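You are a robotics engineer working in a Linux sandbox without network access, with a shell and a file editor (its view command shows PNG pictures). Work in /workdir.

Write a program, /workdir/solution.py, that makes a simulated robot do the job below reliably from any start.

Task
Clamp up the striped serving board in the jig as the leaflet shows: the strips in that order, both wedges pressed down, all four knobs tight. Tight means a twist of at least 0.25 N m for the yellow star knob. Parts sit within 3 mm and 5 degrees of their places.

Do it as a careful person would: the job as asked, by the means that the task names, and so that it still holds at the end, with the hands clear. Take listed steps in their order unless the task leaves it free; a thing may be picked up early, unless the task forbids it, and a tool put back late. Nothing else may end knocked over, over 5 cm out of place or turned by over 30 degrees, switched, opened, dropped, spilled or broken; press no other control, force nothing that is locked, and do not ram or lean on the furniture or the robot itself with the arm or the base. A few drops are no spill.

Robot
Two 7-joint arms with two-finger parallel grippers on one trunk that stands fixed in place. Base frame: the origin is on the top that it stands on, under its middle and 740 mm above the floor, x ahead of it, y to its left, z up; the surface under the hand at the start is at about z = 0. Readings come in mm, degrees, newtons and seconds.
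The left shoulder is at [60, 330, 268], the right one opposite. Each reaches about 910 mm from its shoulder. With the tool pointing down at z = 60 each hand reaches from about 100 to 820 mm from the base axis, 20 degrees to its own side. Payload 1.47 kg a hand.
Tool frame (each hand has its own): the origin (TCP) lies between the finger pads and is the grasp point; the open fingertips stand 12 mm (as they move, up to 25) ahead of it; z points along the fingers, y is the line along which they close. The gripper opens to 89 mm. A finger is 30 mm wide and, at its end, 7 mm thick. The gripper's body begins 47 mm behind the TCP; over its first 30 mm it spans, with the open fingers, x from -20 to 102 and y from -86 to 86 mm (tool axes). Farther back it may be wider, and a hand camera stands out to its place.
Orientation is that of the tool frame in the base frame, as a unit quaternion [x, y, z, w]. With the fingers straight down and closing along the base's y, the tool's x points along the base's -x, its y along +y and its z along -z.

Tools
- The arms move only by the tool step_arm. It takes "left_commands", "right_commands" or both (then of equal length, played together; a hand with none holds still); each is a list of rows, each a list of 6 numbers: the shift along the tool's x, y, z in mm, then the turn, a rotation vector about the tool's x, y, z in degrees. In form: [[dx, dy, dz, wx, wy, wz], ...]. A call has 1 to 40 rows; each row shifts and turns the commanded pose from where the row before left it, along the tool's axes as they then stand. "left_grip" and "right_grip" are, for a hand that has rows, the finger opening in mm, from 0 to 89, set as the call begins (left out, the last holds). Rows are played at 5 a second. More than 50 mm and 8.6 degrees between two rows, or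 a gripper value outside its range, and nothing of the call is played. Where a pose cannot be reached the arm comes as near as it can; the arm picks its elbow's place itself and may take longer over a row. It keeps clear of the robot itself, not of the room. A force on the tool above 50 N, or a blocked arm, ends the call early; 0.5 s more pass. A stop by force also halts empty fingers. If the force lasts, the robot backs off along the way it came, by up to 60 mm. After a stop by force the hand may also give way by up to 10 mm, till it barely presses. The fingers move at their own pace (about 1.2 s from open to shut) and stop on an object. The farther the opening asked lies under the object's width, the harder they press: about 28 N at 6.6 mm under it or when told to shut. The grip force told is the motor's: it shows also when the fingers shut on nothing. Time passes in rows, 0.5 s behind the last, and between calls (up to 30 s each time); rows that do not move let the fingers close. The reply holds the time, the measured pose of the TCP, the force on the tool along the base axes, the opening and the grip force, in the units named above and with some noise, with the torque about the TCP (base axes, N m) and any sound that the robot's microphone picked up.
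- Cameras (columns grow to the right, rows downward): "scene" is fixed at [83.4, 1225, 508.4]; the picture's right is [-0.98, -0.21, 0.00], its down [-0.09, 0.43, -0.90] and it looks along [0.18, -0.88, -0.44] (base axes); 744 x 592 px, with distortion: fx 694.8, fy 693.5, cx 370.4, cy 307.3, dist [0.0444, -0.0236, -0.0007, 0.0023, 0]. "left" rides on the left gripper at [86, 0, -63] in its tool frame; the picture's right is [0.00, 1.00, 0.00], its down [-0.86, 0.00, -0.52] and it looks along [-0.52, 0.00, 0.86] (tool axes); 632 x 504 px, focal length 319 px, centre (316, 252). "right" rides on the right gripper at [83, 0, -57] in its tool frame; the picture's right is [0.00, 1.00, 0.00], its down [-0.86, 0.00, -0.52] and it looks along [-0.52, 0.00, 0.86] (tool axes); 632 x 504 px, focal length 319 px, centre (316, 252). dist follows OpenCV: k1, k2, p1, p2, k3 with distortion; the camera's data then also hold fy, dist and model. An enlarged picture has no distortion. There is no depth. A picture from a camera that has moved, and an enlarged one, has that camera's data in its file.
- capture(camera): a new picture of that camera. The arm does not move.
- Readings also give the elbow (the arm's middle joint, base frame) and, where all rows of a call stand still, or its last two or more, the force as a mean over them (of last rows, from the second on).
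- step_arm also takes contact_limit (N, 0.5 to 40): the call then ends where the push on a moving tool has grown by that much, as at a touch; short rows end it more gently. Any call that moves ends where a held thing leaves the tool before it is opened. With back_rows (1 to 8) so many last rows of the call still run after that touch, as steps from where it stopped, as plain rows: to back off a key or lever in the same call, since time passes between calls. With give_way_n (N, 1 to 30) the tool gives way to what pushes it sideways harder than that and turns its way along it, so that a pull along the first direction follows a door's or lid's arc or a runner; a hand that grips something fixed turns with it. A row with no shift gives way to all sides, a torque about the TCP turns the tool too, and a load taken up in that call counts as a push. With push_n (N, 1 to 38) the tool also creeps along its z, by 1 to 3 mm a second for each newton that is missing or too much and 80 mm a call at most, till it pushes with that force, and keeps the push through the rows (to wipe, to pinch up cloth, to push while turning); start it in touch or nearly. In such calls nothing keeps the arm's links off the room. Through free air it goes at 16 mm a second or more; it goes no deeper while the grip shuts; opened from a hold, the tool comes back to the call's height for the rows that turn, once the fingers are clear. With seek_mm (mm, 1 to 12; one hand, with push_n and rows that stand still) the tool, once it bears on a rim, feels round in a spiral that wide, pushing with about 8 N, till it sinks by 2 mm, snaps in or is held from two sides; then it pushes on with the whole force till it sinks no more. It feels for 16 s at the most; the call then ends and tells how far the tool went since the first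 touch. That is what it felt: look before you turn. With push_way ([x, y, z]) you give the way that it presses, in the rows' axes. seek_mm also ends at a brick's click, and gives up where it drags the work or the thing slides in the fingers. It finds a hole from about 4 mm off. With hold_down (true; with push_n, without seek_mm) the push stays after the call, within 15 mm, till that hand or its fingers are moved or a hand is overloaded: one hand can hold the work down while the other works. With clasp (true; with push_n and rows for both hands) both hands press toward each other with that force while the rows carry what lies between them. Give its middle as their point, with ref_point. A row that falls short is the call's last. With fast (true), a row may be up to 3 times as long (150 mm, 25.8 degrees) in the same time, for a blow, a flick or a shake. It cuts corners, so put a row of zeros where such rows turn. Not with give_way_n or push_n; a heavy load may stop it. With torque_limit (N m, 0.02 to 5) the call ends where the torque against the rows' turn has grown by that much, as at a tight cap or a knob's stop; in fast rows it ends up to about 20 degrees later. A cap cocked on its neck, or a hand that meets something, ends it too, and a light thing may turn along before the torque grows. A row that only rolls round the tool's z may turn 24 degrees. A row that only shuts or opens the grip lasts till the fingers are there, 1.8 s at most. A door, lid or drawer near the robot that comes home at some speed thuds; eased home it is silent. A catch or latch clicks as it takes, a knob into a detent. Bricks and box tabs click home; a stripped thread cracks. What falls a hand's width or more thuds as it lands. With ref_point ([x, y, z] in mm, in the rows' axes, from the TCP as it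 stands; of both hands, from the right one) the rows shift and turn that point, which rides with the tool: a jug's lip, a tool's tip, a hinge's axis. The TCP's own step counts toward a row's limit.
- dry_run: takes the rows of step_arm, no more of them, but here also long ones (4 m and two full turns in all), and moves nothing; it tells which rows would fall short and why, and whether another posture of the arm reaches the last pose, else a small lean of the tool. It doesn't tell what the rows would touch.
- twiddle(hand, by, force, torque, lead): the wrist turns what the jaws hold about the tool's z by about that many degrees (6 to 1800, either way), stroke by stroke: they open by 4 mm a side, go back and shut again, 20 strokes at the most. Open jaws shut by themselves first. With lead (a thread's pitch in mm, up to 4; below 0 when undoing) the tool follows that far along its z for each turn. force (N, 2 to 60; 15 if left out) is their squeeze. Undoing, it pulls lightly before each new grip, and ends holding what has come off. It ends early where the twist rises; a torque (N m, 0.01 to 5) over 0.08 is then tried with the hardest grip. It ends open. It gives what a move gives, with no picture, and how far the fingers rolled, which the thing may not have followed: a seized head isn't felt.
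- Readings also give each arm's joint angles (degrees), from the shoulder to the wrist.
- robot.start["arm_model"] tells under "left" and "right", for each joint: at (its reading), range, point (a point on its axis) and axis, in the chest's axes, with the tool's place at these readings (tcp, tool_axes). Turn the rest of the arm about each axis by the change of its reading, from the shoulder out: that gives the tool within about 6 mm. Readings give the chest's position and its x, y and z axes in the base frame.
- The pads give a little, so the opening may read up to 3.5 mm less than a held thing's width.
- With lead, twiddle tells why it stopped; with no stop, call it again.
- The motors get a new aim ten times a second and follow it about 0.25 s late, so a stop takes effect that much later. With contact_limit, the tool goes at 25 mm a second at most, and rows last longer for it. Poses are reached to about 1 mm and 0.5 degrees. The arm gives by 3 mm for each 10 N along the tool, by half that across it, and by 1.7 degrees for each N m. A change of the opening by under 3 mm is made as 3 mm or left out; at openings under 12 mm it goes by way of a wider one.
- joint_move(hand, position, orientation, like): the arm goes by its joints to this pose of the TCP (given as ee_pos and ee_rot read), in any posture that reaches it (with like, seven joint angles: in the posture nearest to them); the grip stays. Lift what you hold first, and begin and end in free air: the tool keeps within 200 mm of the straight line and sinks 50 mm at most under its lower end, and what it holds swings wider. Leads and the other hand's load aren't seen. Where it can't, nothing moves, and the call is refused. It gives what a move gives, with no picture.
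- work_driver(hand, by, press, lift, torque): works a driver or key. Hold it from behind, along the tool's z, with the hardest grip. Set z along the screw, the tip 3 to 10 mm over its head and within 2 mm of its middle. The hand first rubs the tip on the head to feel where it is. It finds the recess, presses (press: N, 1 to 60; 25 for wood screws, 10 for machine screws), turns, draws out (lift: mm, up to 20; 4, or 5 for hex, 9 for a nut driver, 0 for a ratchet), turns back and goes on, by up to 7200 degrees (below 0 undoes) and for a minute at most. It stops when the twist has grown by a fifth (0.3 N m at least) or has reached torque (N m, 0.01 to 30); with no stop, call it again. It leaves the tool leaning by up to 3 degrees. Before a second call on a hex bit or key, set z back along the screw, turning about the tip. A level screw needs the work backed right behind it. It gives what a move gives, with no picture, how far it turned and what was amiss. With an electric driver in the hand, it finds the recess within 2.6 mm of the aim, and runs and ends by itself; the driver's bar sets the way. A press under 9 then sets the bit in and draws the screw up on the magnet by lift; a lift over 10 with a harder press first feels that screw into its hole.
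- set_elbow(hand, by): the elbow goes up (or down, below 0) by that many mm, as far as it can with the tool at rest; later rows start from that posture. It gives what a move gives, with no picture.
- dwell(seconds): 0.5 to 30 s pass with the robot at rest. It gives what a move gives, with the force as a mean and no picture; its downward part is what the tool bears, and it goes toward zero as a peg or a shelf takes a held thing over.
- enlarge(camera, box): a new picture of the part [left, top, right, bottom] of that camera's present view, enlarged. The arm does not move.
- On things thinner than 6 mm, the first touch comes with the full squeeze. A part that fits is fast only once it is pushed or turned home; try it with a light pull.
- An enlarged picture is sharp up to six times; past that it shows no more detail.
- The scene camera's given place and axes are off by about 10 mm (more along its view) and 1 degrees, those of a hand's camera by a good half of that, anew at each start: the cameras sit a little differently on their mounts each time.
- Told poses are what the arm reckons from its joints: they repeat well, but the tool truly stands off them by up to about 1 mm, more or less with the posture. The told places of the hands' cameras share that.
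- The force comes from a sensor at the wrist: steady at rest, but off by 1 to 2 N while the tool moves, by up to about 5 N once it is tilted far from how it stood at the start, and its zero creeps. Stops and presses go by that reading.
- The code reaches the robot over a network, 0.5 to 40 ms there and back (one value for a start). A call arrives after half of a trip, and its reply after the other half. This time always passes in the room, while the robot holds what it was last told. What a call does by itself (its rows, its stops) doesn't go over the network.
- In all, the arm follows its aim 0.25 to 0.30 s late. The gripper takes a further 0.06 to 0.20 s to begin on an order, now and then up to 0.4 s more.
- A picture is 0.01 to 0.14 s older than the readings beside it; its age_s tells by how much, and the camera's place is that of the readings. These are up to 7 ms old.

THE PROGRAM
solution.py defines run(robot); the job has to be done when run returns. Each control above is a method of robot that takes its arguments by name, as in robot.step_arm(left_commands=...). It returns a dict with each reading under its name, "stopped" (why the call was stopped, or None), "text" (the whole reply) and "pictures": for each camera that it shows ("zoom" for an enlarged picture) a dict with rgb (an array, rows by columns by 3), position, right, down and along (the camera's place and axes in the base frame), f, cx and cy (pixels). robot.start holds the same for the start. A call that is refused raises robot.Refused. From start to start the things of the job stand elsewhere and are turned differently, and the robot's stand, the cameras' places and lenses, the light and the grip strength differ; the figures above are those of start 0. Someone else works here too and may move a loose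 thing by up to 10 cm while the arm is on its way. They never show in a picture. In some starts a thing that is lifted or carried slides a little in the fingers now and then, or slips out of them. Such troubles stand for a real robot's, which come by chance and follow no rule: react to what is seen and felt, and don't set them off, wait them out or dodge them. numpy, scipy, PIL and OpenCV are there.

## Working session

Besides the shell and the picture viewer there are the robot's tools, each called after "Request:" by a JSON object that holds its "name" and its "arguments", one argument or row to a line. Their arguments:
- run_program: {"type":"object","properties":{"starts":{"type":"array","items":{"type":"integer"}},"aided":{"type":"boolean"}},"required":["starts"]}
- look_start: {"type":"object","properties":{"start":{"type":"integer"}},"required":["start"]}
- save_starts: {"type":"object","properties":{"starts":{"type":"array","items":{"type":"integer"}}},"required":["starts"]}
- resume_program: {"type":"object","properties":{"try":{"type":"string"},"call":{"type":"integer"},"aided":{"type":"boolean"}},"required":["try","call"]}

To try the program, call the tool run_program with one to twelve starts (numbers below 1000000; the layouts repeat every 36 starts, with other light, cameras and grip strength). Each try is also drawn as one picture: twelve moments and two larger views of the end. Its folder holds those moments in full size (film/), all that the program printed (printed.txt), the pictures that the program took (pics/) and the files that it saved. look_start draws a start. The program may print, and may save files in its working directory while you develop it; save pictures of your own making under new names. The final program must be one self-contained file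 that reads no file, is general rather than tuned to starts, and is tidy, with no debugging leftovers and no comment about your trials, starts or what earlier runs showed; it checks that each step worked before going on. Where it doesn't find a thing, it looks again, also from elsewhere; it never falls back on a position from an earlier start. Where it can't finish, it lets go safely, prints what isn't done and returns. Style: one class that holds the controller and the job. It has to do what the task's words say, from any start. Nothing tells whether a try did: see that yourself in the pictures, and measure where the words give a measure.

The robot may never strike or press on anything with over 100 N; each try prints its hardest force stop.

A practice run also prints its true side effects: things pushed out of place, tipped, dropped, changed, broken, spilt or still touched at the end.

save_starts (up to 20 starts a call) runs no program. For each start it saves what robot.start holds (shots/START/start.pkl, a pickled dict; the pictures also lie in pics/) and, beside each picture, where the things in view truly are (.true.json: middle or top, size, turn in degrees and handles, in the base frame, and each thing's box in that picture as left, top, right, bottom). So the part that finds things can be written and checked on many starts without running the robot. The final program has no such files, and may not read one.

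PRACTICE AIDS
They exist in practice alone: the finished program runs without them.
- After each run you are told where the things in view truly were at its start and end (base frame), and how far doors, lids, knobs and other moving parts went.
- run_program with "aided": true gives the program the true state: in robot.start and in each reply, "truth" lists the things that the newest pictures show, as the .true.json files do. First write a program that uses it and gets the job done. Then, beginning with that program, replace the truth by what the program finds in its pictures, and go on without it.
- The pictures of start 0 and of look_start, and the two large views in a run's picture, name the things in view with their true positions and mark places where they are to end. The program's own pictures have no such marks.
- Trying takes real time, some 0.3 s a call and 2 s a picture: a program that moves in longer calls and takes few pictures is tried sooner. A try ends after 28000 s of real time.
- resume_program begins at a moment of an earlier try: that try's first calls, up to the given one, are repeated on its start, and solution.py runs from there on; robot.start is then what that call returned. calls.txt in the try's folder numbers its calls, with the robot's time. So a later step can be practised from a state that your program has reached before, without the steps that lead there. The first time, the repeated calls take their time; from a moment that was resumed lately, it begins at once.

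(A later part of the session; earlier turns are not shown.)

```bash
cd /workdir && cat src/a_*.py src/b_*.py src/c_*.py
```

```text
"""Clamp up a striped serving board in its jig with two arms and their hand cameras.

Lengths are in mm, angles in degrees; a pose is a 4 x 4 matrix.
"""
from itertools import product
from types import SimpleNamespace as Record

import cv2
import numpy as np
from scipy.optimize import least_squares
from scipy.spatial import ConvexHull
from scipy.spatial.transform import Rotation

HANDS = ("left", "right")
inv = np.linalg.inv
norm = np.linalg.norm


# ---------------------------------------------------------------- poses and boxes

def pose(rot, pos):
    rot = np.asarray(rot, float)
    out = np.zeros(rot.shape[:-2] + (4, 4))
    out[..., :3, :3], out[..., :3, 3], out[..., 3, 3] = rot, pos, 1
    return out


def shift(x=0.0, y=0.0, z=0.0):
    return pose(np.eye(3), (x, y, z))


def turn(x=0.0, y=0.0, z=0.0):
    return pose(Rotation.from_rotvec((x, y, z), degrees=True).as_matrix(), 0)


def twist(six):
    """The pose for a shift and a rotation vector."""
    return shift(*six[:3]) @ turn(*six[3:])


def untwist(frame):
    return np.r_[frame[:3, 3], Rotation.from_matrix(frame[:3, :3]).as_rotvec(degrees=True)]


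def unit(vectors):
    return vectors / np.maximum(norm(vectors, axis=-1, keepdims=True), 1e-9)


def moved(frame, points):
    return np.asarray(points, float) @ frame[:3, :3].T + frame[:3, 3]


def raised(frames, height):
    return shift(z=height) @ frames


def withdrawn(tools, distance):
    """Tool poses moved along their pads, as nearly upward as that can be."""
    across = tools[..., :3, 1]
    out = tools.copy()
    out[..., :3, 3] += distance * unit((0, 0, 1) - across * across[..., 2:])
    return out


def apart(frame, other):
    """The distance and the angle between two poses."""
    change = untwist(inv(frame) @ other)
    return norm(change[:3]), norm(change[3:])


def downward(yaw=0.0, tilt=0.0):
    """Fingers down, the camera's side toward yaw; a tilt swings the fingers to that side."""
    return turn(z=yaw) @ turn(x=180) @ turn(y=tilt)


def block(x, y, z):
    """A box from its three ranges: the pose of its middle and its half sizes."""
    ranges = np.array([x, y, z], float)
    return shift(*ranges.mean(1)), np.ptp(ranges, axis=1) / 2


def post(x, y, radius, z):
    """An upright cylinder as four boxes that make an octagon."""
    middle, half = block((-radius, radius), (-0.42 * radius, 0.42 * radius), z)
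    return [(shift(x, y) @ turn(z=a) @ middle, half) for a in (0, 45, 90, 135)]


def carried(frame, boxes):
    return [(frame @ middle, half) for middle, half in boxes]


def grown(boxes, margin):
    return [(middle, half + margin) for middle, half in boxes]


def cube(half):
    return block(*[(-half, half)] * 3)


def corners(box):
    return moved(box[0], np.array(list(product((-1, 1), repeat=3))) * box[1])


def clearance(frames, body, obstacles):
    """For each frame, how far the body's boxes stay from the obstacles (separating axes)."""
    frames = np.reshape(frames, (-1, 4, 4))
    least = np.full(len(frames), 50.0)
    if not (len(frames) and obstacles):
        return least
    here, a = frames[:, None] @ np.array([b[0] for b in body]), np.array([b[1] for b in body])
    there, b = inv(np.array([o[0] for o in obstacles])), np.array([o[1] for o in obstacles])
    offset = (here[..., 3] @ there[:, :3].reshape(-1, 4).T).reshape(len(frames), len(a), -1, 3)
    near = np.maximum(abs(offset) - b, 0) ** 2 @ np.ones(3) < (norm(a, axis=1)[:, None] + 50) ** 2
    n, i, k = np.nonzero(near)
    rot, offset = there[k, :3, :3] @ here[n, i, :3, :3], offset[n, i, k]
    own, other = rot.transpose(0, 2, 1), np.broadcast_to(np.eye(3), rot.shape)
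    crossed = np.cross(own[:, :, None], other[:, None]).reshape(-1, 9, 3)
    axes = np.concatenate([own, other, crossed], 1)
    gap = (abs(axes @ offset[..., None]) - abs(axes @ rot) @ a[i, :, None]
           - abs(axes) @ b[k, :, None])[..., 0]
    length = norm(axes, axis=2)
    gap = np.where(length > 0.05, gap / np.maximum(length, 0.05), -np.inf)
    np.minimum.at(least, n, gap.max(1, initial=-np.inf))
    return least


# ---------------------------------------------------------------- the robot

SELF_MARGIN = 20  # the room that the robot keeps between a hand and its other parts


def other_hand(hand):
    return HANDS[hand == HANDS[0]]


def fingertip(opening):
    """How far the fingertips stand ahead of the TCP; the fingers swing on 55 mm links."""
    return np.sqrt(55 ** 2 - (opening / 2 - 9) ** 2) - 30


def hand_boxes(opening):
    """Finger plates, their ribs and hinges, then knuckles, body, camera and wrist."""
    tip, pad, knuckle = fingertip(opening), opening / 2, 54 + 0.36 * opening
    fingers = [block((-wide, wide), (side * pad, side * (pad + thick)), (tip - far, tip - near))
               for wide, thick, near, far in ((15, 7.2, 0, 40), (10, 13.3, 8, 40), (15, 22, 40, 60))
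               for side in (-1, 1)]
    return fingers + [block((-15, 15), (-knuckle, knuckle), (-72, -35)),
                      block((-35, 35), (-53, 53), (-150, -47)),
                      block((-60, 75), (-20, 20), (-135, -80)),
                      block((66, 108), (-20, 20), (-95, -50)),
                      block((-42, 42), (-42, 42), (-290, -150))]


def stand_boxes(shoulders, margin):
    """The mast between the arms, and their columns with a margin."""
    boxes = post(0, 0, 47, (0, 50)) + [block((-120, 50), (-26, 26), (50, 118))]
    boxes += carried(shift(z=100) @ turn(y=-18), [block((-22, 22), (-22, 22), (0, 900))])
    for x, y, z in shoulders:
        boxes += post(x, y, 64, (0, 12)) + post(x + 4, y, 45 + margin, (12, z + 50))
        boxes += post(x + 18, y, 44 + margin, (20, 100))
    return boxes


def forward(arm, joints):
    """Tool poses, joint points and joint axes for many postures."""
    angles = np.radians(np.atleast_2d(joints) - arm.at)[..., None, None]
    skew = np.cross(np.eye(3), arm.axis[:, None])
    rot = np.eye(3) + np.sin(angles) * skew + (1 - np.cos(angles)) * (skew @ skew)
    links = pose(rot, arm.point - (rot @ arm.point[..., None])[..., 0])
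    for k in range(1, 7):
        links[:, k] = links[:, k - 1] @ links[:, k]
    rot = links[..., :3, :3]
    return (links[:, 6] @ arm.tool, (rot @ arm.point[..., None])[..., 0] + links[..., :3, 3],
            (rot @ arm.axis[..., None])[..., 0])


def tool_error(arm, joints, zeros):
    """How the tool stands off its told pose when the joints' zeros are off by these angles."""
    told, true = forward(arm, [joints, joints + zeros])[0]
    return inv(told) @ true


def link_spots(arm, joints):
    """Poses along the upper arm, the forearm and the wrist, for many postures."""
    points = forward(arm, joints)[1]
    spots = [points[:, a] + share * (points[:, b] - points[:, a])
             for a, b, shares in ((1, 2, (0.35, 0.7, 1)), (3, 4, (0, 0.25, 0.5, 0.75, 1)),
                                  (5, 6, (1,))) for share in shares]
    return pose(np.tile(np.eye(3), (len(points), len(spots), 1, 1)), np.stack(spots, 1))


def arm_boxes(arm, joints, margin):
    """An arm's links and its shoulder, which bulges to one side, with a margin."""
    x, y, z = arm.point[0]
    bulge = -65 * np.sign(y) * forward(arm, joints)[2][0, 1]
    return ([(spot, cube(48 + margin)[1]) for spot in link_spots(arm, joints)[0]]
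            + [box for dx, dy, _ in (0 * bulge, bulge)
               for box in post(x + dx, y + dy, 55 + margin, (z - 60 - margin, z + 160))])


def natural_posture(arm, goals):
    """A first guess with the elbow up, the arm facing the wrist and the hand turned as asked."""
    wrist = goals[:, :3, 3] - 247 * goals[:, :3, 2] - arm.point[0]
    joints = np.tile([0.0, -10, 0, 120, 0, 60, 0], (len(goals), 1))
    joints[:, 0] = np.degrees(np.arctan2(wrist[:, 1], wrist[:, 0])) * arm.axis[0, 2]
    tool, _, axes = forward(arm, joints)
    rest = tool[:, :3, :3].transpose(0, 2, 1) @ goals[:, :3, :3]
    roll = np.arctan2(rest[:, 1, 0] - rest[:, 0, 1], rest[:, 0, 0] + rest[:, 1, 1])
    joints[:, 6] = np.degrees(roll) * np.sign((axes[:, 6] * tool[:, :3, 2]).sum(1))
    return joints


def inverse(arm, goals, seeds=None):
    """Postures for many tool poses, and what each costs (infinite if out of reach)."""
    goals = np.reshape(goals, (-1, 4, 4))
    joints = natural_posture(arm, goals) if seeds is None else np.zeros((len(goals), 7)) + seeds
    low, high = arm.range[:, 0] + 4, arm.range[:, 1] - 4
    for step in range(45):
        joints = np.clip(joints, low, high)
        tool, points, axes = forward(arm, joints)
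        swing = Rotation.from_matrix(goals[:, :3, :3] @ tool[:, :3, :3].transpose(0, 2, 1))
        miss = np.c_[goals[:, :3, 3] - tool[:, :3, 3], 200 * swing.as_rotvec()]
        jac = np.concatenate([np.cross(axes, tool[:, None, :3, 3] - points), 200 * axes], 2)
        jac *= np.where((joints == low) | (joints == high), 0.1, 1)[..., None]
        cramped = np.maximum(joints - high + 25, 0) + np.minimum(joints - low - 25, 0)
        wish = -np.radians(0.4 * cramped + joints * [0, 0, 0.25, 0, 0.05, 0, 0]) * (step < 36)
        rest = miss - np.einsum("njk,nj->nk", jac, wish)
        pull = np.linalg.solve(jac.transpose(0, 2, 1) @ jac + 40 * np.eye(6), rest[..., None])
        change = np.degrees(wish + (jac @ pull)[..., 0])
        joints = joints + change / np.maximum(abs(change).max(1, keepdims=True) / 20, 1)
    stretch = norm(points[:, 4] - points[:, 0], axis=1)
    cost = (((cramped / 25) ** 2).sum(1) + (joints[:, 2] / 90) ** 2 + (joints[:, 4] / 150) ** 2
            + np.maximum(1 - abs(joints[:, 5]) / 20, 0) + np.maximum(stretch - 600, 0) / 30
            + np.maximum(abs(joints[:, [3, 6]]) - (172, 165), 0).sum(1) / 3)
    good = (norm(miss, axis=1) < 1) & (stretch < 642) & (points[:, 3, 2] > 200)
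    return np.clip(joints, low, high), np.where(good, cost, np.inf)


# ---------------------------------------------------------------- the jig and the parts

# The jig's frame lies on the table under its middle, with y toward the fixed fence.
FLOOR, FENCE, BOARD, STUD_TOP, PITCH = 28.0, 93.0, 53.0, 79.0, 1.25
SCREWS = np.array([(x, y, 50.5) for x in (-135, 0, 135) for y in (-108, 108)])
STUDS = [(x, y) for x in (-96, 96) for y in (-108, 108)]
GUIDES = (-50, 50)
FENCE_BOXES = [block((-150, 150), (s * FENCE, s * 123), (FLOOR, 50.5)) for s in (-1, 1)]
GUIDE_BOXES = [block((x - 18, x + 18), (-FENCE, -79), (FLOOR, 58)) for x in GUIDES]
JIG = ([block((-150, 150), (-123, 123), (0, FLOOR))] + FENCE_BOXES
       + [block((s * 128, s * 140), (-FENCE, FENCE), (FLOOR, 38)) for s in (-1, 1)] + GUIDE_BOXES
       + [block((x - 4, x + 4), (y - 4, y + 4), (50, STUD_TOP)) for x, y in STUDS])
TABLE = block((-1200, 1200), (-1200, 1200), (-500, 0))
# The hands keep off what lies past the table's ends, as seen from the jig, and past its far edge.
BEYOND = ([block((150, 1200), (s * 720, s * 1200), (0, 320)) for s in (-1, 1)]
          + [block((820, 1200), (-1200, 1200), (0, 900))])


def ring(radii, angles, z):
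    angles = np.radians(angles)
    return np.c_[radii * np.cos(angles), radii * np.sin(angles), np.full(len(angles), z)]


def knob_solids():
    """The hub and five lobes, one of them along y."""
    spread = np.arange(-36, 37, 12)
    radii = 18.2 + 1.6 * np.cos(np.radians(5 * spread))
    solids = [np.vstack([ring(10.5, np.arange(0, 360, 30), z) for z in (-11, -3)])]
    for lobe in range(90, 450, 72):
        levels = [ring(radii * share, lobe + spread, z)
                  for share, z in ((1, -3), (1, 9), (0.9, 11))]
        solids.append(np.vstack(levels + [(0, 0, -3), (0, 0, 11)]))
    return solids


def stack_planes(solids):
    """The planes of several convex solids, repeated to one length."""
    longest = max(map(len, solids))
    return np.array([np.resize(planes, (longest, 4)) for planes in solids])


def edge_samples(solids):
    """Points along the solids' edges with the edge's way and the normals of its two faces."""
    hulls, rows = [ConvexHull(solid) for solid in solids], []
    for hull in hulls:
        for face, (corner, neighbours) in enumerate(zip(hull.simplices, hull.neighbors)):
            for k, other in enumerate(neighbours):
                first, second = hull.equations[[face, other], :3]
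                if other < face or first @ second > 0.999:
                    continue
                start, end = hull.points[np.delete(corner, k)]
                length = norm(end - start)
                count = max(1, round(length / (6 if length > 100 else 3)))
                rows += [(start + (end - start) * (i + 0.5) / count, (end - start) / length,
                          first, second) for i in range(count)]
    planes = stack_planes([np.unique(hull.equations.round(4), axis=0) for hull in hulls])
    rows = np.array(rows)
    outside = rows[:, 0] + 0.3 * (rows[:, 2] + rows[:, 3])
    buried = (np.einsum("skj,nj->nsk", planes[..., :3], outside) + planes[..., 3] < 0).all(2).any(1)
    return rows[~buried], planes


def grasps(sections, holds, boxes):
    """Tool poses round each section (its frame closes along y), with widths and costs.

    A hold tells how far the pads stand aside, how far their tips pass the middle, and its cost.
    """
    rows, ways = [], list(product(range(0, 360, 15), holds, (0, 180)))
    for section, width, cost in sections:
        frames = np.array([section @ turn(y=angle) @ downward(camera)
                           @ shift(aside, 0, depth - fingertip(width))
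                           for angle, (aside, depth, _), camera in ways])
        free = clearance(frames, hand_boxes(width + 8), boxes) > 1
        rows += [(frame, width, cost + hold[2])
                 for frame, (_, hold, _), good in zip(frames, ways, free) if good]
    return Record(**{name: np.array([row[k] for row in rows])
                     for k, name in enumerate(("frame", "width", "cost"))})


def landing_grasps(grips, landing, twins):
    """Which of the grasps can set their part down on the table in this landing."""
    tools = landing @ np.array(twins)[:, None] @ grips.frame
    good = tools[..., 2, 2] < -0.56
    for width in np.unique(grips.width):
        points = np.vstack([corners(box) for box in hand_boxes(width + 7)])
        lowest = (tools[..., 2, :3] @ points.T).min(-1) + tools[..., 2, 3]
        good &= (lowest > 1.5) | (grips.width != width)
    return good.any(0)


def part_kind(name, colour, count, boxes, rests, twins, sections, solids=None, holds=None,
              landings=None):
    """Rests are the ways it can lie, the usual one first, and landings the ways to let it go.

    Twins are the turns that leave it the same.
    """
    solids = solids or [corners(box) for box in boxes]
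    holds = holds or [(0, depth, (6 - depth) / 8) for depth in (6, 2, -2, -6)]
    points = np.vstack(solids)
    edges, planes = edge_samples(solids)
    rests, landings = ([raised(way, -moved(way, points)[:, 2].min()) for way in ways]
                       for ways in (rests, landings or rests))
    return Record(name=name, colour=colour, count=count, boxes=boxes, points=points, edges=edges,
                  planes=planes, twins=twins, grasps=grasps(sections, holds, boxes), rests=rests,
                  landings=landings, size=np.ptp(points, axis=0), long=np.ptp(points[:, 0]) > 200)


def bar_kind(name, colour, count, length, width, height):
    box = shift(), np.array([length, width, height]) / 2
    sections = [(shift(x) @ turn(x=roll), across, abs(x) / 90)
                for x in (0, -45, 45, -80, 80) for roll, across in ((0, width), (90, height))]
    return part_kind(name, colour, count, [box], [shift(), turn(x=90)],
                     [shift(), turn(z=180), turn(x=180), turn(y=180)], sections)


CHERRY = bar_kind("cherry strip", "cherry", 2, 250, 24, 25)
NARROW = bar_kind("narrow maple strip", "maple", 2, 250, 14, 25)
WALNUT = bar_kind("walnut strip", "walnut", 2, 250, 18, 25)
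WIDE = bar_kind("wide maple strip", "maple", 1, 250, 28, 25)
OAK = bar_kind("oak bar", "oak", 2, 248, 28, 18)
PRESSURE_BAR = part_kind(
    "pressure bar", "green", 1,
    [block((-125, 125), (-10, 10), (-12, 12)), block((-22.5, 22.5), (-7, 7), (12, 32))],
    [shift(), turn(x=90)], [shift(), turn(z=180)],
    [(shift(z=23), 14, 0)] + [(shift(x) @ turn(x=roll), across, 1) for x in (-60, 60)
                              for roll, across in ((0, 20), (90, 24))])
WEDGE = part_kind(
    "wedge", "red", 2,
    [block((-12, 12), (-11.5, 11.5), (0, 30)), block((-12, 12), (-7.3, 11.5), (-30, 0))],
    [turn(x=82), turn(x=-90), turn(x=180), turn(y=90), turn(y=-90), shift()], [shift()],
    [(shift(0, 3, z) @ turn(z=90), 24, cost) for z, cost in ((14, 0), (20, 0.3), (0, 0.3))]
    + [(shift(0, 3, 0) @ turn(x=90), 60, 1)],
    [np.array([(x, y, z) for x in (-12, 12)
               for y, z in ((11.5, 30), (11.5, -30), (-3.1, -30), (-11.5, 30))])],
    landings=[turn(x=82), turn(x=90) @ turn(z=25), turn(x=90) @ turn(z=-25), turn(x=180),
              turn(x=-90), turn(y=90), turn(y=-90)])
# This turn swaps a wedge's flat and sloped faces; only the slant of its ends shows it.
FACE_ABOUT = shift(y=2.1) @ turn(x=4) @ turn(z=180) @ turn(x=-4) @ shift(y=-2.1)
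KNOB = part_kind(
    "knob", "yellow", 4, post(0, 0, 18, (-3, 11)) + post(0, 0, 10.5, (-11, -3)),
    [turn(x=a) for a in (0, 90, -90, 180, 50, -50)], [turn(z=a) for a in range(0, 360, 72)],
    [(shift(z=3) @ turn(z=a + skew), 35.5 + skew / 18, skew / 5)
     for a in range(0, 360, 72) for skew in (0, 18)], knob_solids(),
    [(aside, depth, abs(aside) / 3 + (9 - depth) / 3) for aside in (0, -9, 9) for depth in (9, 5, 2)],
    [turn(x=a) for a in (0, 15, -15, 105, -105, 180)])
STAND = part_kind("wedge stand", "oak", 1, [block((-50, 50), (-22, 22), (-15, 15))],
                  [shift()], [shift(), turn(z=180)], [])
PARTS = (CHERRY, NARROW, WALNUT, WIDE, OAK, PRESSURE_BAR, WEDGE, KNOB)
KINDS = PARTS + (STAND,)
STRIPS = (CHERRY, NARROW, WALNUT, WIDE, WALNUT, NARROW, CHERRY)


def lies_as(kind, frame, rest):
    """Whether a part lies on the table in this rest."""
    return any((abs((frame @ twin - rest)[2]) < (0.1, 0.1, 0.1, 4)).all() for twin in kind.twins)


def on_table(part):
    """Whether a part lies in one of its rests, rather than aslant or on top of something."""
    return any(lies_as(part.kind, part.frame, rest) for rest in part.kind.rests)
```

```bash
cd /workdir && cat src/d_*.py src/e_*.py
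```

```text
# ---------------------------------------------------------------- pictures

# Shades of each material: log red/green, log blue/green and log brightness, against the table's.
PALETTE = {
    "cherry": [(0.45, -0.34, 0.5), (0.46, -0.37, -0.3), (0.30, -0.14, 0.7)],
    "walnut": [(0.35, -0.19, 0.0), (0.34, -0.20, -0.7), (0.24, -0.09, 0.2)],
    "maple": [(0.02, -0.13, 1.05), (0.06, -0.16, 0.5), (0.07, -0.18, 0.0), (-0.07, -0.08, 1.15)],
    "oak": [(0.16, -0.27, 0.8), (0.19, -0.34, -0.1), (0.11, -0.14, 0.9)],
    "green": [(-0.31, -0.27, 0.6), (-0.27, -0.31, -0.2), (-0.24, -0.12, 0.7)],
    "red": [(0.76, -0.14, 0.1), (0.79, -0.17, -0.7), (0.58, -0.07, 0.3)],
    "yellow": [(0.18, -0.90, 0.7), (0.2, -0.85, 0.0), (0.08, -0.58, 0.9)],
    "ground": [(0, 0, -0.8), (0, 0, -0.2), (0, 0, 0.3), (-0.05, 0.01, 0.8), (-0.06, 0.05, 1.2),
               (0.04, -0.06, -0.2), (-0.23, 0.24, 0.4), (-0.2, 0.22, -0.4)]}
FAMILIES = (("cherry", "walnut"), ("maple", "oak"), ("green",), ("red",), ("yellow",))
# What a material can look like where the light is so strong that the picture's red is clipped.
PALER = {"cherry": ("oak",), "maple": ("ground",), "red": ("cherry", "walnut"), "yellow": ("maple", "oak")}


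def make_view(picture, tool, mount, opening):
    """A hand camera's picture with its place, and how like each material its pixels look.

    The lenient likeness also counts bright pixels that have the material's paler looks.
    """
    rgb = np.asarray(picture["rgb"], np.uint8)
    logs = np.log(cv2.GaussianBlur(rgb.astype(np.float32), (0, 0), 0.8) + 8)
    shade = np.dstack([logs[..., ::2] - logs[..., 1:2], logs[..., 1]])
    upper = shade[:2 * len(shade) // 3:4, ::4].reshape(-1, 3)
    grey = upper[(abs(upper - (0.06, -0.08, 4.35)) < (0.2, 0.2, 0.9)).all(1)]
    if len(grey):
        grey = grey[grey[:, 2] <= np.percentile(grey[:, 2], 70)]
    table = np.median(grey, axis=0) if len(grey) else np.float32((0.06, -0.08, 4.35))
    shade -= table
    red, blue, level = (np.ascontiguousarray(plane) for plane in shade.transpose(2, 0, 1))
    squares = {colour: np.min([(red - r) ** 2 + (blue - b) ** 2 + ((level - l) / 7) ** 2
                             for r, b, l in shades], 0) for colour, shades in PALETTE.items()}
    odds = {colour: 1 / (square + 0.002) ** 3 for colour, square in squares.items()}
    odds["maple"] += odds["ground"] * 9 * (logs[..., 1] > np.log(250))
    total, bright = sum(odds.values()) / 255, np.clip((np.float32(rgb[..., 0]) - 195) / 20, 0, 1)

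    def shares(odds):
        sums = {family: sum(odds[colour] for colour in family) for family in FAMILIES}
        return {key: (value / total).astype(np.uint8) for key, value in {**sums, **odds}.items()}

    lenient = {colour: odds[colour] + bright * sum(odds[other] for other in PALER.get(colour, ()))
               for colour in odds}
    return Record(rgb=rgb, like=shares(odds), lenient=shares(lenient), blue=blue - red,
                  table=np.exp(table[2]) - 8, tool=tool, opening=opening, camera=tool @ mount,
                  focal=picture["f"], centre=np.array([picture["cx"], picture["cy"]]) - 0.5)


def project(view, points):
    local = moved(inv(view.camera), points)
    return local[..., :2] / np.maximum(local[..., 2:], 1) * view.focal + view.centre


def onto(view, pixels, z):
    """Where the pixels' rays meet the level z."""
    flat = (np.asarray(pixels, float) - view.centre) / view.focal
    rays = flat @ view.camera[:3, :2].T + view.camera[:3, 2]
    eye = view.camera[:3, 3]
    return eye + rays * (z - eye[2]) / np.minimum(rays[..., 2:], -0.01)


def sample(image, pixels):
    """The image at a table of pixel positions."""
    return cv2.remap(image, np.float32(pixels), None, cv2.INTER_LINEAR).astype(np.float32)


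def within(view, pixels, margin=2):
    return ((pixels > margin) & (pixels < np.array(view.blue.shape[::-1]) - 1 - margin)).all(-1)


def grid(xs, ys, z):
    return np.stack(np.broadcast_arrays(xs[None, :], ys[:, None], z), -1)


def box_planes(boxes):
    normals = np.array([np.vstack([frame[:3, :3].T, -frame[:3, :3].T]) for frame, _ in boxes])
    middles = np.array([frame[:3, 3] for frame, _ in boxes])
    halves = np.array([np.tile(half, 2) for _, half in boxes])
    return np.dstack([normals, -np.einsum("bkj,bj->bk", normals, middles) - halves])


def hidden(eye, points, planes):
    """Which points have one of the convex solids between them and the eye."""
    start = planes[..., :3] @ eye + planes[..., 3]
    end = np.einsum("skj,nj->nsk", planes[..., :3], points) + planes[..., 3]
    share = start / np.where(abs(start - end) < 1e-9, 1e-9, start - end)
    enter = np.where(end < start, share, 0).max(2)
    leave = np.where(end >= start, share, 1).min(2)
    return (np.maximum(enter, 0) < np.minimum(leave, 1)).any(1)


def own_hand(view):
    """The fingers and knuckles, a little enlarged, that stand in a hand camera's view."""
    return grown(carried(view.tool, hand_boxes(view.opening)[:7]), 2)


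def paint_over(image, view, boxes, value):
    """Fills the image with a value wherever the view shows one of the boxes."""
    for box in grown(boxes, 2):
        if (moved(inv(view.camera), corners(box))[:, 2] > 10).all():
            cv2.fillConvexPoly(image, cv2.convexHull(np.int32(project(view, corners(box)).round())),
                               value)


def best_match(chart, xs, ys, reach, shape, yaws=(0, 180)):
    """How well and where a shape best matches a chart; it gives its inside and its surround."""
    cell = xs[1] - xs[0]
    steps = np.arange(-reach, reach + 1, cell)
    matches = []
    for yaw in np.arange(*yaws, 100 * cell / reach):
        x, y, _ = moved(turn(z=-yaw), grid(steps, steps, 0.0)).transpose(2, 0, 1)
        inside, surround = shape(x, abs(y))
        weights = np.float32(inside / inside.sum() - surround / surround.sum())
        _, score, _, (column, row) = cv2.minMaxLoc(cv2.matchTemplate(chart, weights, cv2.TM_CCORR))
        matches.append((score, shift(xs[column] + reach, ys[row] + reach) @ turn(z=yaw)))
    return max(matches, key=lambda match: match[0])


# ---------------------------------------------------------------- seeing the jig

def outline_jig(views, middle, reach, cell):
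    """The jig's frame, to about a cell, from where its blue fences and rails lie."""
    def fences(x, y):
        inside = (abs(x) < 150) & (y < 123) & ((y > FENCE) | (abs(abs(x) - 133.5) < 6.5))
        return inside, ~inside

    xs, ys = (np.arange(m - r, m + r, cell) for m, r in zip(middle, reach))
    votes = seen = 0
    for view in views:
        pixels = project(view, grid(xs, ys, 46.0))
        votes = votes + sample(np.float32(view.blue > 0.3), pixels)
        seen = seen + within(view, pixels)
    score, frame = best_match(np.float32(votes / np.maximum(seen, 1)), xs, ys, 200, fences)
    return frame if score > 0.35 else None


def guides_share(views, jig):
    """How much of the floor that the wedge guides alone would hide in this frame shows their blue."""
    floor = moved(jig, grid(np.arange(-99, 100, 2.0), np.arange(-91, -40, 2.0), FLOOR).reshape(-1, 3))
    blue = []
    for view in views:
        eye, pixels = view.camera[:3, 3], project(view, floor)
        behind = (within(view, pixels) & hidden(eye, floor, box_planes(carried(jig, GUIDE_BOXES)))
                  & ~hidden(eye, floor, box_planes(own_hand(view) + carried(jig, FENCE_BOXES))))
        blue += list(sample(view.blue, pixels[None])[0][behind] > 0.2)
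    return sum(blue) / max(len(blue), 1)


def find_screws(view, jig, slack, covers=()):
    """The numbers and pixels of those of the fences' screw heads that the view shows."""
    steps = np.arange(-slack - 9, slack + 9.1, 0.5)
    radius = norm(grid(steps, steps, 0.0), axis=2)
    core = radius[2 * slack:-2 * slack, 2 * slack:-2 * slack]
    head = (core > 4).astype(np.float32)
    planes = box_planes(own_hand(view) + list(covers))
    numbers, pixels = [], []
    for number, screw in enumerate(SCREWS):
        rim = moved(jig, screw + ring(7.0, np.arange(0, 360, 60), 0.5))
        if (not within(view, project(view, rim)).all()
                or hidden(view.camera[:3, 3], rim, planes).any()):
            continue
        patch = sample(view.blue, project(view, moved(jig, screw + grid(steps, steps, 0.0))))
        match = cv2.matchTemplate(patch, head, cv2.TM_CCOEFF_NORMED)
        _, score, _, (column, row) = cv2.minMaxLoc(match)
        if score > 0.6 and 0 < min(column, row) and max(column, row) < len(match) - 1:
            offsets = grid(steps[18:-18], steps[18:-18], 0.0)
            near = norm(offsets - offsets[row, column], axis=2) < 3
            offset = np.average(offsets[near], 0, np.maximum(match[near] - 0.8 * score, 0))
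            numbers.append(number)
            pixels.append(project(view, moved(jig, screw + offset)))
    return numbers, np.reshape(pixels, (-1, 2))


def fit_screws(views, jig, slack, covers=(), arm=None):
    """The jig's frame and how many screws agree with it.

    If an arm is given, its camera's mount and its joints' zeros are put right as well.
    """
    found = [find_screws(view, jig, slack, covers) for view in views]

    def misses(change):
        frame = jig @ shift(*change[:2]) @ turn(z=change[2])
        out = []
        for view, (numbers, pixels) in zip(views, found):
            if arm:
                view.tool = view.told @ tool_error(arm, view.joints, change[9:])
                view.camera = view.tool @ arm.mount @ twist(change[3:9])
            out.append((project(view, moved(frame, SCREWS[numbers])) - pixels).ravel())
        return np.concatenate(out + [change / doubts])

    doubts = np.repeat((30, 10, 20, 2, 0.4), (2, 1, 3, 3, 7))[:None if arm else 3]
    change = least_squares(misses, 0 * doubts, loss="soft_l1", f_scale=0.4).x
    change = least_squares(misses, change, loss="cauchy", f_scale=0.6).x
    agreed = (norm(misses(change)[:-len(change)].reshape(-1, 2), axis=1) < 1.5).sum()
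    if arm:
        arm.mount, arm.zeros = arm.mount @ twist(change[3:9]), change[9:]
    return jig @ shift(*change[:2]) @ turn(z=change[2]), agreed


def find_leaflet(views, jig):
    """The middle of the foot of the white leaflet that stands behind the jig, if it shows."""
    def foot(x, y):
        return (x > 0) & (x < 20) & (y < 210), (abs(x) < 20) & (y < 240) & ((x < 0) | (y > 220))

    xs, ys = np.arange(260, 960, 4.0), np.arange(-480, 480, 4.0) + jig[1, 3]
    points, white, seen = grid(xs, ys, 0.0), 0.3, 1
    for view in views:
        screen = np.ones(view.blue.shape, np.uint8)
        paint_over(screen, view, own_hand(view) + carried(jig, JIG), 0)
        shown = sample(screen, project(view, points))
        bright = sample(view.rgb, project(view, points)).min(2) > 1.5 * view.table
        white, seen = white + shown * bright, seen + shown
    score, frame = best_match(np.float32(white / seen), xs, ys, 248, foot, (-25, 25))
    return frame if score > 0.25 else None


def leaflet_boxes(foot, width=440):
    """The room that a leaflet takes up as it leans back from its foot."""
    return carried(foot @ shift(-6) @ turn(y=24), [block((0, 200), (-width / 2, width / 2), (0, 305))])


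# ---------------------------------------------------------------- seeing the parts

# How far a part may be off its guessed pose: shifts and turns in the base's axes.
LYING, ASLANT = (15, 15, 0.3, 0.2, 0.2, 10), (15, 15, 14, 8, 8, 10)
UPRIGHT = (15, 15, 2, 0.2, 0.2, 10)


def family(kind):
    return next(group for group in FAMILIES if kind.colour in group)


def confusable(kind, other):
    """Whether a part of this kind may have the other kind's colour in a picture."""
    return any(colour in family(other) for colour in (kind.colour, *PALER.get(kind.colour, ())))


def silhouette(kind, frame, view, planes):
    """The outline's points that the view shows, their outward normals, and their share of all."""
    eye = moved(inv(frame), view.camera[:3, 3])
    points, way, first, second = kind.edges.transpose(1, 0, 2)
    sight = eye - points
    rim = (first * sight).sum(1) * (second * sight).sum(1) < 0
    points, normals = points[rim], np.cross(way[rim], sight[rim])
    normals = unit(normals) * np.sign((normals * (first + second)[rim]).sum(1))[:, None]
    if len(kind.planes) > 1:
        beside = points + 0.5 * normals
        outer = ~hidden(eye, 2 * beside - eye, kind.planes)
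        points, normals = points[outer], normals[outer]
    points, normals = moved(frame, points), normals @ frame[:3, :3].T
    shown = within(view, project(view, points), 5)
    beside = points + normals + 2 * unit(view.camera[:3, 3] - points)
    shown[shown] = ~hidden(view.camera[:3, 3], beside[shown], planes)
    return points[shown], normals[shown], shown.sum() / max(len(shown), 1)


def find_edges(kind, view, points, normals, reach):
    """For each outline point: how far out the picture has the edge, how clear, and mm a pixel."""
    pixel = moved(inv(view.camera), points)[:, 2:] / view.focal
    steps = np.linspace(-1, 1, 33)
    offsets = steps * np.maximum(reach, 3 * pixel)
    stride = np.maximum(pixel, reach / 16)

    def profile(image, strides):
        along = (offsets + strides * stride)[..., None] * normals[:, None]
        return sample(image, project(view, points[:, None] + along))

    like, lenient = view.like[family(kind)], view.lenient[family(kind)]
    inside = project(view, points - 4 * normals)[None]
    if sample(like, inside).mean() < 0.75 * sample(lenient, inside).mean():
        like = lenient
    drop = (np.maximum(profile(like, -1), profile(like, -2.5))
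            - np.minimum(profile(like, 2.5), profile(like, 4))) / 255
    inner, outer = profile(view.rgb, -0.7), profile(view.rgb, 0.7)
    change = norm(inner - outer, axis=2) / ((inner + outer).mean(2) + 120)
    strength = np.clip(drop, 0.02, 0.6) * change * np.exp(-steps ** 2 / 2)
    best = strength.argmax(1)
    weight = np.maximum(strength - 0.7 * strength.max(1, keepdims=True), 0) + 1e-12
    weight *= abs(np.arange(len(steps)) - best[:, None]) <= 4
    clear = np.clip(4 * drop[np.arange(len(best)), best] - 0.4, 0, 1)
    return np.average(offsets, 1, weight), clear, pixel[:, 0]


def fit_part(kind, frame, views, covers, reach, play=LYING):
    """Draws a part's outline onto the edges in the views; play is how far it may be off.

    Its score is high if edges pin it down every way, its agreement if none speak against it.
    """
    planes = [box_planes(own_hand(view) + covers) for view in views]
    total, stiffness, glare = np.zeros(6), 1 / np.array(play, float) ** 2, 0.3
    for span in [s for s in (14, 9, 6, 4, 2.5) if s <= reach] + [1.5, 1.5]:
        rows = []
        for view, screen in zip(views, planes):
            points, normals, _ = silhouette(kind, frame, view, screen)
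            if len(points) > 3:
                lever = np.radians(np.cross(points - frame[:3, 3], normals))
                rows.append((np.c_[normals, lever], *find_edges(kind, view, points, normals, span)))
        if not rows:
            return Record(kind=kind, frame=frame, score=0.0, agreement=0.0)
        slopes, offset, clear, pixel = (np.concatenate(column) for column in zip(*rows))
        left = offset - glare * pixel
        for width in (1, 0.4, 0.2):
            weight = clear / (1 + (left / np.maximum(width * span, 0.7 * pixel)) ** 2) / pixel ** 2
            step = np.linalg.solve(slopes.T * weight @ slopes + np.diag(stiffness),
                                   slopes.T * weight @ (offset - glare * pixel) - stiffness * total)
            glare = np.clip(np.median((offset - slopes @ step) / pixel), -0.3, 0.9)
            left = offset - glare * pixel - slopes @ step
        total += step
        frame = pose((turn(*step[3:]) @ frame)[:3, :3], frame[:3, 3] + step[:3])
    agree = clear * np.exp(-(left / (pixel + (0.25 if len(views) == 1 else 0.7))) ** 2 / 2)
    flat = slopes[:, :2]
    shown, agreed = flat.T @ flat + np.eye(2), flat.T * agree @ flat
    score, agreement = (np.sqrt(abs(np.linalg.eigvals(inv(shown) @ found)).min() * agree.mean())
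                        for found in (agreed, agreed + np.eye(2)))
    return Record(kind=kind, frame=frame, score=score, agreement=agreement)


def face_pixels(kind, frame, view, covers):
    """Pixels a little inside a part's outline."""
    points, normals, _ = silhouette(kind, frame, view, box_planes(own_hand(view) + covers))
    return project(view, points - 5 * normals)


def hole_spots(kind, frame, view):
    """Where a part of this shape would show a hole: its middle, then spots beside it."""
    facing = unit(moved(inv(frame), view.camera[:3, 3]))[2]
    face = np.sign(facing) * kind.size[2] / 2
    if kind is KNOB and abs(facing) > 0.45:
        return [moved(frame, ring(np.array([0, 8.5, 8.5, 8.5]), (0, 90, 210, 330), face))]
    if kind in (OAK, WIDE) and abs(frame[2, 2]) > 0.8:
        return [moved(frame, [(end * x, 0, face) for x in (108, 96, 119)]) for end in (-1, 1)]
    return []


def resemblance(kind, frame, views, covers):
    """How well a part's inside matches its kind, 0 to 1: by its holes, or else by its shade."""
    shades, holes = [], []
    for view in views:
        pixels = face_pixels(kind, frame, view, covers)[None]
        if pixels.size:
            plain, lenient = (sample(like[kind.colour], pixels).mean() / 255
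                              for like in (view.like, view.lenient))
            shades.append(max(plain, 0.7 * lenient))
        for spots in hole_spots(kind, frame, view):
            pixels = project(view, spots)
            if within(view, pixels).all() and not hidden(
                    view.camera[:3, 3], spots, box_planes(own_hand(view) + covers)).any():
                hole, *beside = sample(view.rgb, pixels[None])[0].mean(1)
                holes.append((hole < 0.75 * np.sort(beside)[-2]) == (kind is not WIDE))
    return float(np.mean(holes or shades or [0]))


def sharpest_step(frame, view):
    """The sharpest step to the ground's shade along a bar's top, clear of the fingers; high if it ends early."""
    points = moved(frame, [(x, 0, 0) for x in range(-96, 97, 2)]) + (0, 0, 10)
    pixels = project(view, points)
    shown = (within(view, pixels, 5) & (abs(moved(inv(view.tool), points)[:, 0]) > 28)
             & ~hidden(view.camera[:3, 3], points, box_planes(own_hand(view))))
    shades = np.log(sample(cv2.GaussianBlur(view.rgb, (0, 0), 1), pixels[None])[0] + 20)
    shades -= 0.8 * shades.mean(1, keepdims=True)  # a shadow's edge is to count for little
    bare = np.convolve(shown * sample(view.like["ground"], pixels[None])[0] > 127, np.ones(25), "same") > 2
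    return (norm(shades[2:] - shades[:-2], axis=1) * (shown[2:] & shown[:-2] & bare[1:-1])).max()


def pointer_angle(view, top):
    """The angle about a frame on a knob's top at which the view has the knob's dark line."""
    spots = moved(top, [ring(radius, range(360), 0) for radius in range(9, 15)])
    shade = sample(view.rgb, project(view, spots))[..., 0].mean(0)
    return (2 * shade - np.roll(shade, 12) - np.roll(shade, -12)).argmin()


def blobs(view, like, covers):
    """Outlines of the patches of a likeness that no cover accounts for."""
    mask = np.uint8(like > 127)
    paint_over(mask, view, covers, 0)
    mask = cv2.morphologyEx(mask, cv2.MORPH_OPEN, np.ones((5, 5), np.uint8))
    return [line[:, 0] for line in cv2.findContours(mask, cv2.RETR_EXTERNAL, cv2.CHAIN_APPROX_NONE)[0]]


def distinct(kind, frames):
    kept = []
    for frame in frames:
        if all(abs(frame - other @ twin).max() > 0.1 for other in kept for twin in kind.twins):
            kept.append(frame)
    return kept


def guesses(kind, view, outline):
    """Frames in which a part of this kind, lying on the table, could make the outline."""
    frames = []
    for rest in kind.rests:
        size = np.ptp(moved(rest, kind.points), axis=0)
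        middle, sides, yaw = cv2.minAreaRect(np.float32(onto(view, outline, size[2] / 2)[:, :2]))
        if not 0.55 * size[:2].max() < max(sides) < 2.3 * size[:2].max() or min(sides) < 8:
            continue
        for quarter in range(4):
            spare = (np.roll(sides, quarter) - size[:2]) / 2
            turned = shift(*middle) @ turn(z=yaw + 90 * quarter)
            if not kind.long:
                frames.append(turned @ rest)
            elif (sides[0] > sides[1]) == (quarter % 2 == 0):
                ways = [(-s, s) if abs(s) > limit else (0,) for s, limit in zip(spare, (10, 14))]
                frames += [turned @ shift(x, y) @ rest for x, y in product(*ways)]
    return distinct(kind, frames)


def heap_guesses(kind, view, spot, reach, covers):
    """Frames near a spot, the likeliest first, for a part that may lie aslant or on other things."""
    like = view.like[family(kind)].copy()
    paint_over(like, view, covers, 100)
    found = []
    for rest, level in product(kind.rests, (0, 25, 52, 75)):
        length, width, height = np.ptp(moved(rest, kind.points), axis=0) / 2
        width = min(width, 14) if kind.long else width
        span = int(np.hypot(length, width)) + 20

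        def footprint(x, y):
            beyond = np.maximum(abs(x) - length, y - width)
            return beyond < 0, (beyond > 5) & (beyond < 17)

        xs, ys = (np.arange(m - reach - span, m + reach + span, 3.0) for m in spot[:2])
        chart = sample(like, project(view, grid(xs, ys, level + height))) / 255
        score, frame = best_match(chart, xs, ys, span, footprint)
        turns = (product((0, 180), (0, -10, 10) if level else (0,)) if kind.long
                 else product(range(0, 360, 45), (0,)))
        found += [(score, raised(frame, level) @ turn(z=yaw) @ turn(y=pitch) @ rest)
                  for yaw, pitch in turns if score > 0.4]
    return distinct(kind, [frame for _, frame in sorted(found, key=lambda pair: -pair[0])])


def tumbled(frame):
    """Frames for a knob that is where this one is, but may lean any way."""
    ways = [turn(z=yaw) @ turn(x=tilt) for yaw in range(0, 360, 45) for tilt in range(-150, 181, 30)]
    return [shift(*frame[:3, 3]) @ way for way in distinct(KNOB, ways)]


def best_fit(choices, views, covers, play=LYING):
    """The best of several (kind, frame) guesses after fitting.

    Usual rests are a little favoured, and so are frames that neither float nor sink into things.
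    """
    fits = [fit_part(kind, frame, views, covers, 14, play) for kind, frame in choices]
    for fit in fits:
        fit.likeness = resemblance(fit.kind, fit.frame, views, covers) if fit.score > 0.3 else 0
        fit.merit = fit.score + 0.25 * fit.likeness
        fit.rank = fit.merit + 0.1 * lies_as(fit.kind, fit.frame, fit.kind.rests[0]) * (fit.likeness > 0.6)
        if play is ASLANT:
            fit.rank -= min(abs(clearance(fit.frame, fit.kind.boxes, covers + [TABLE])[0]), 8) / 40
    return max(fits, key=lambda fit: fit.rank, default=Record(score=0.0))
```

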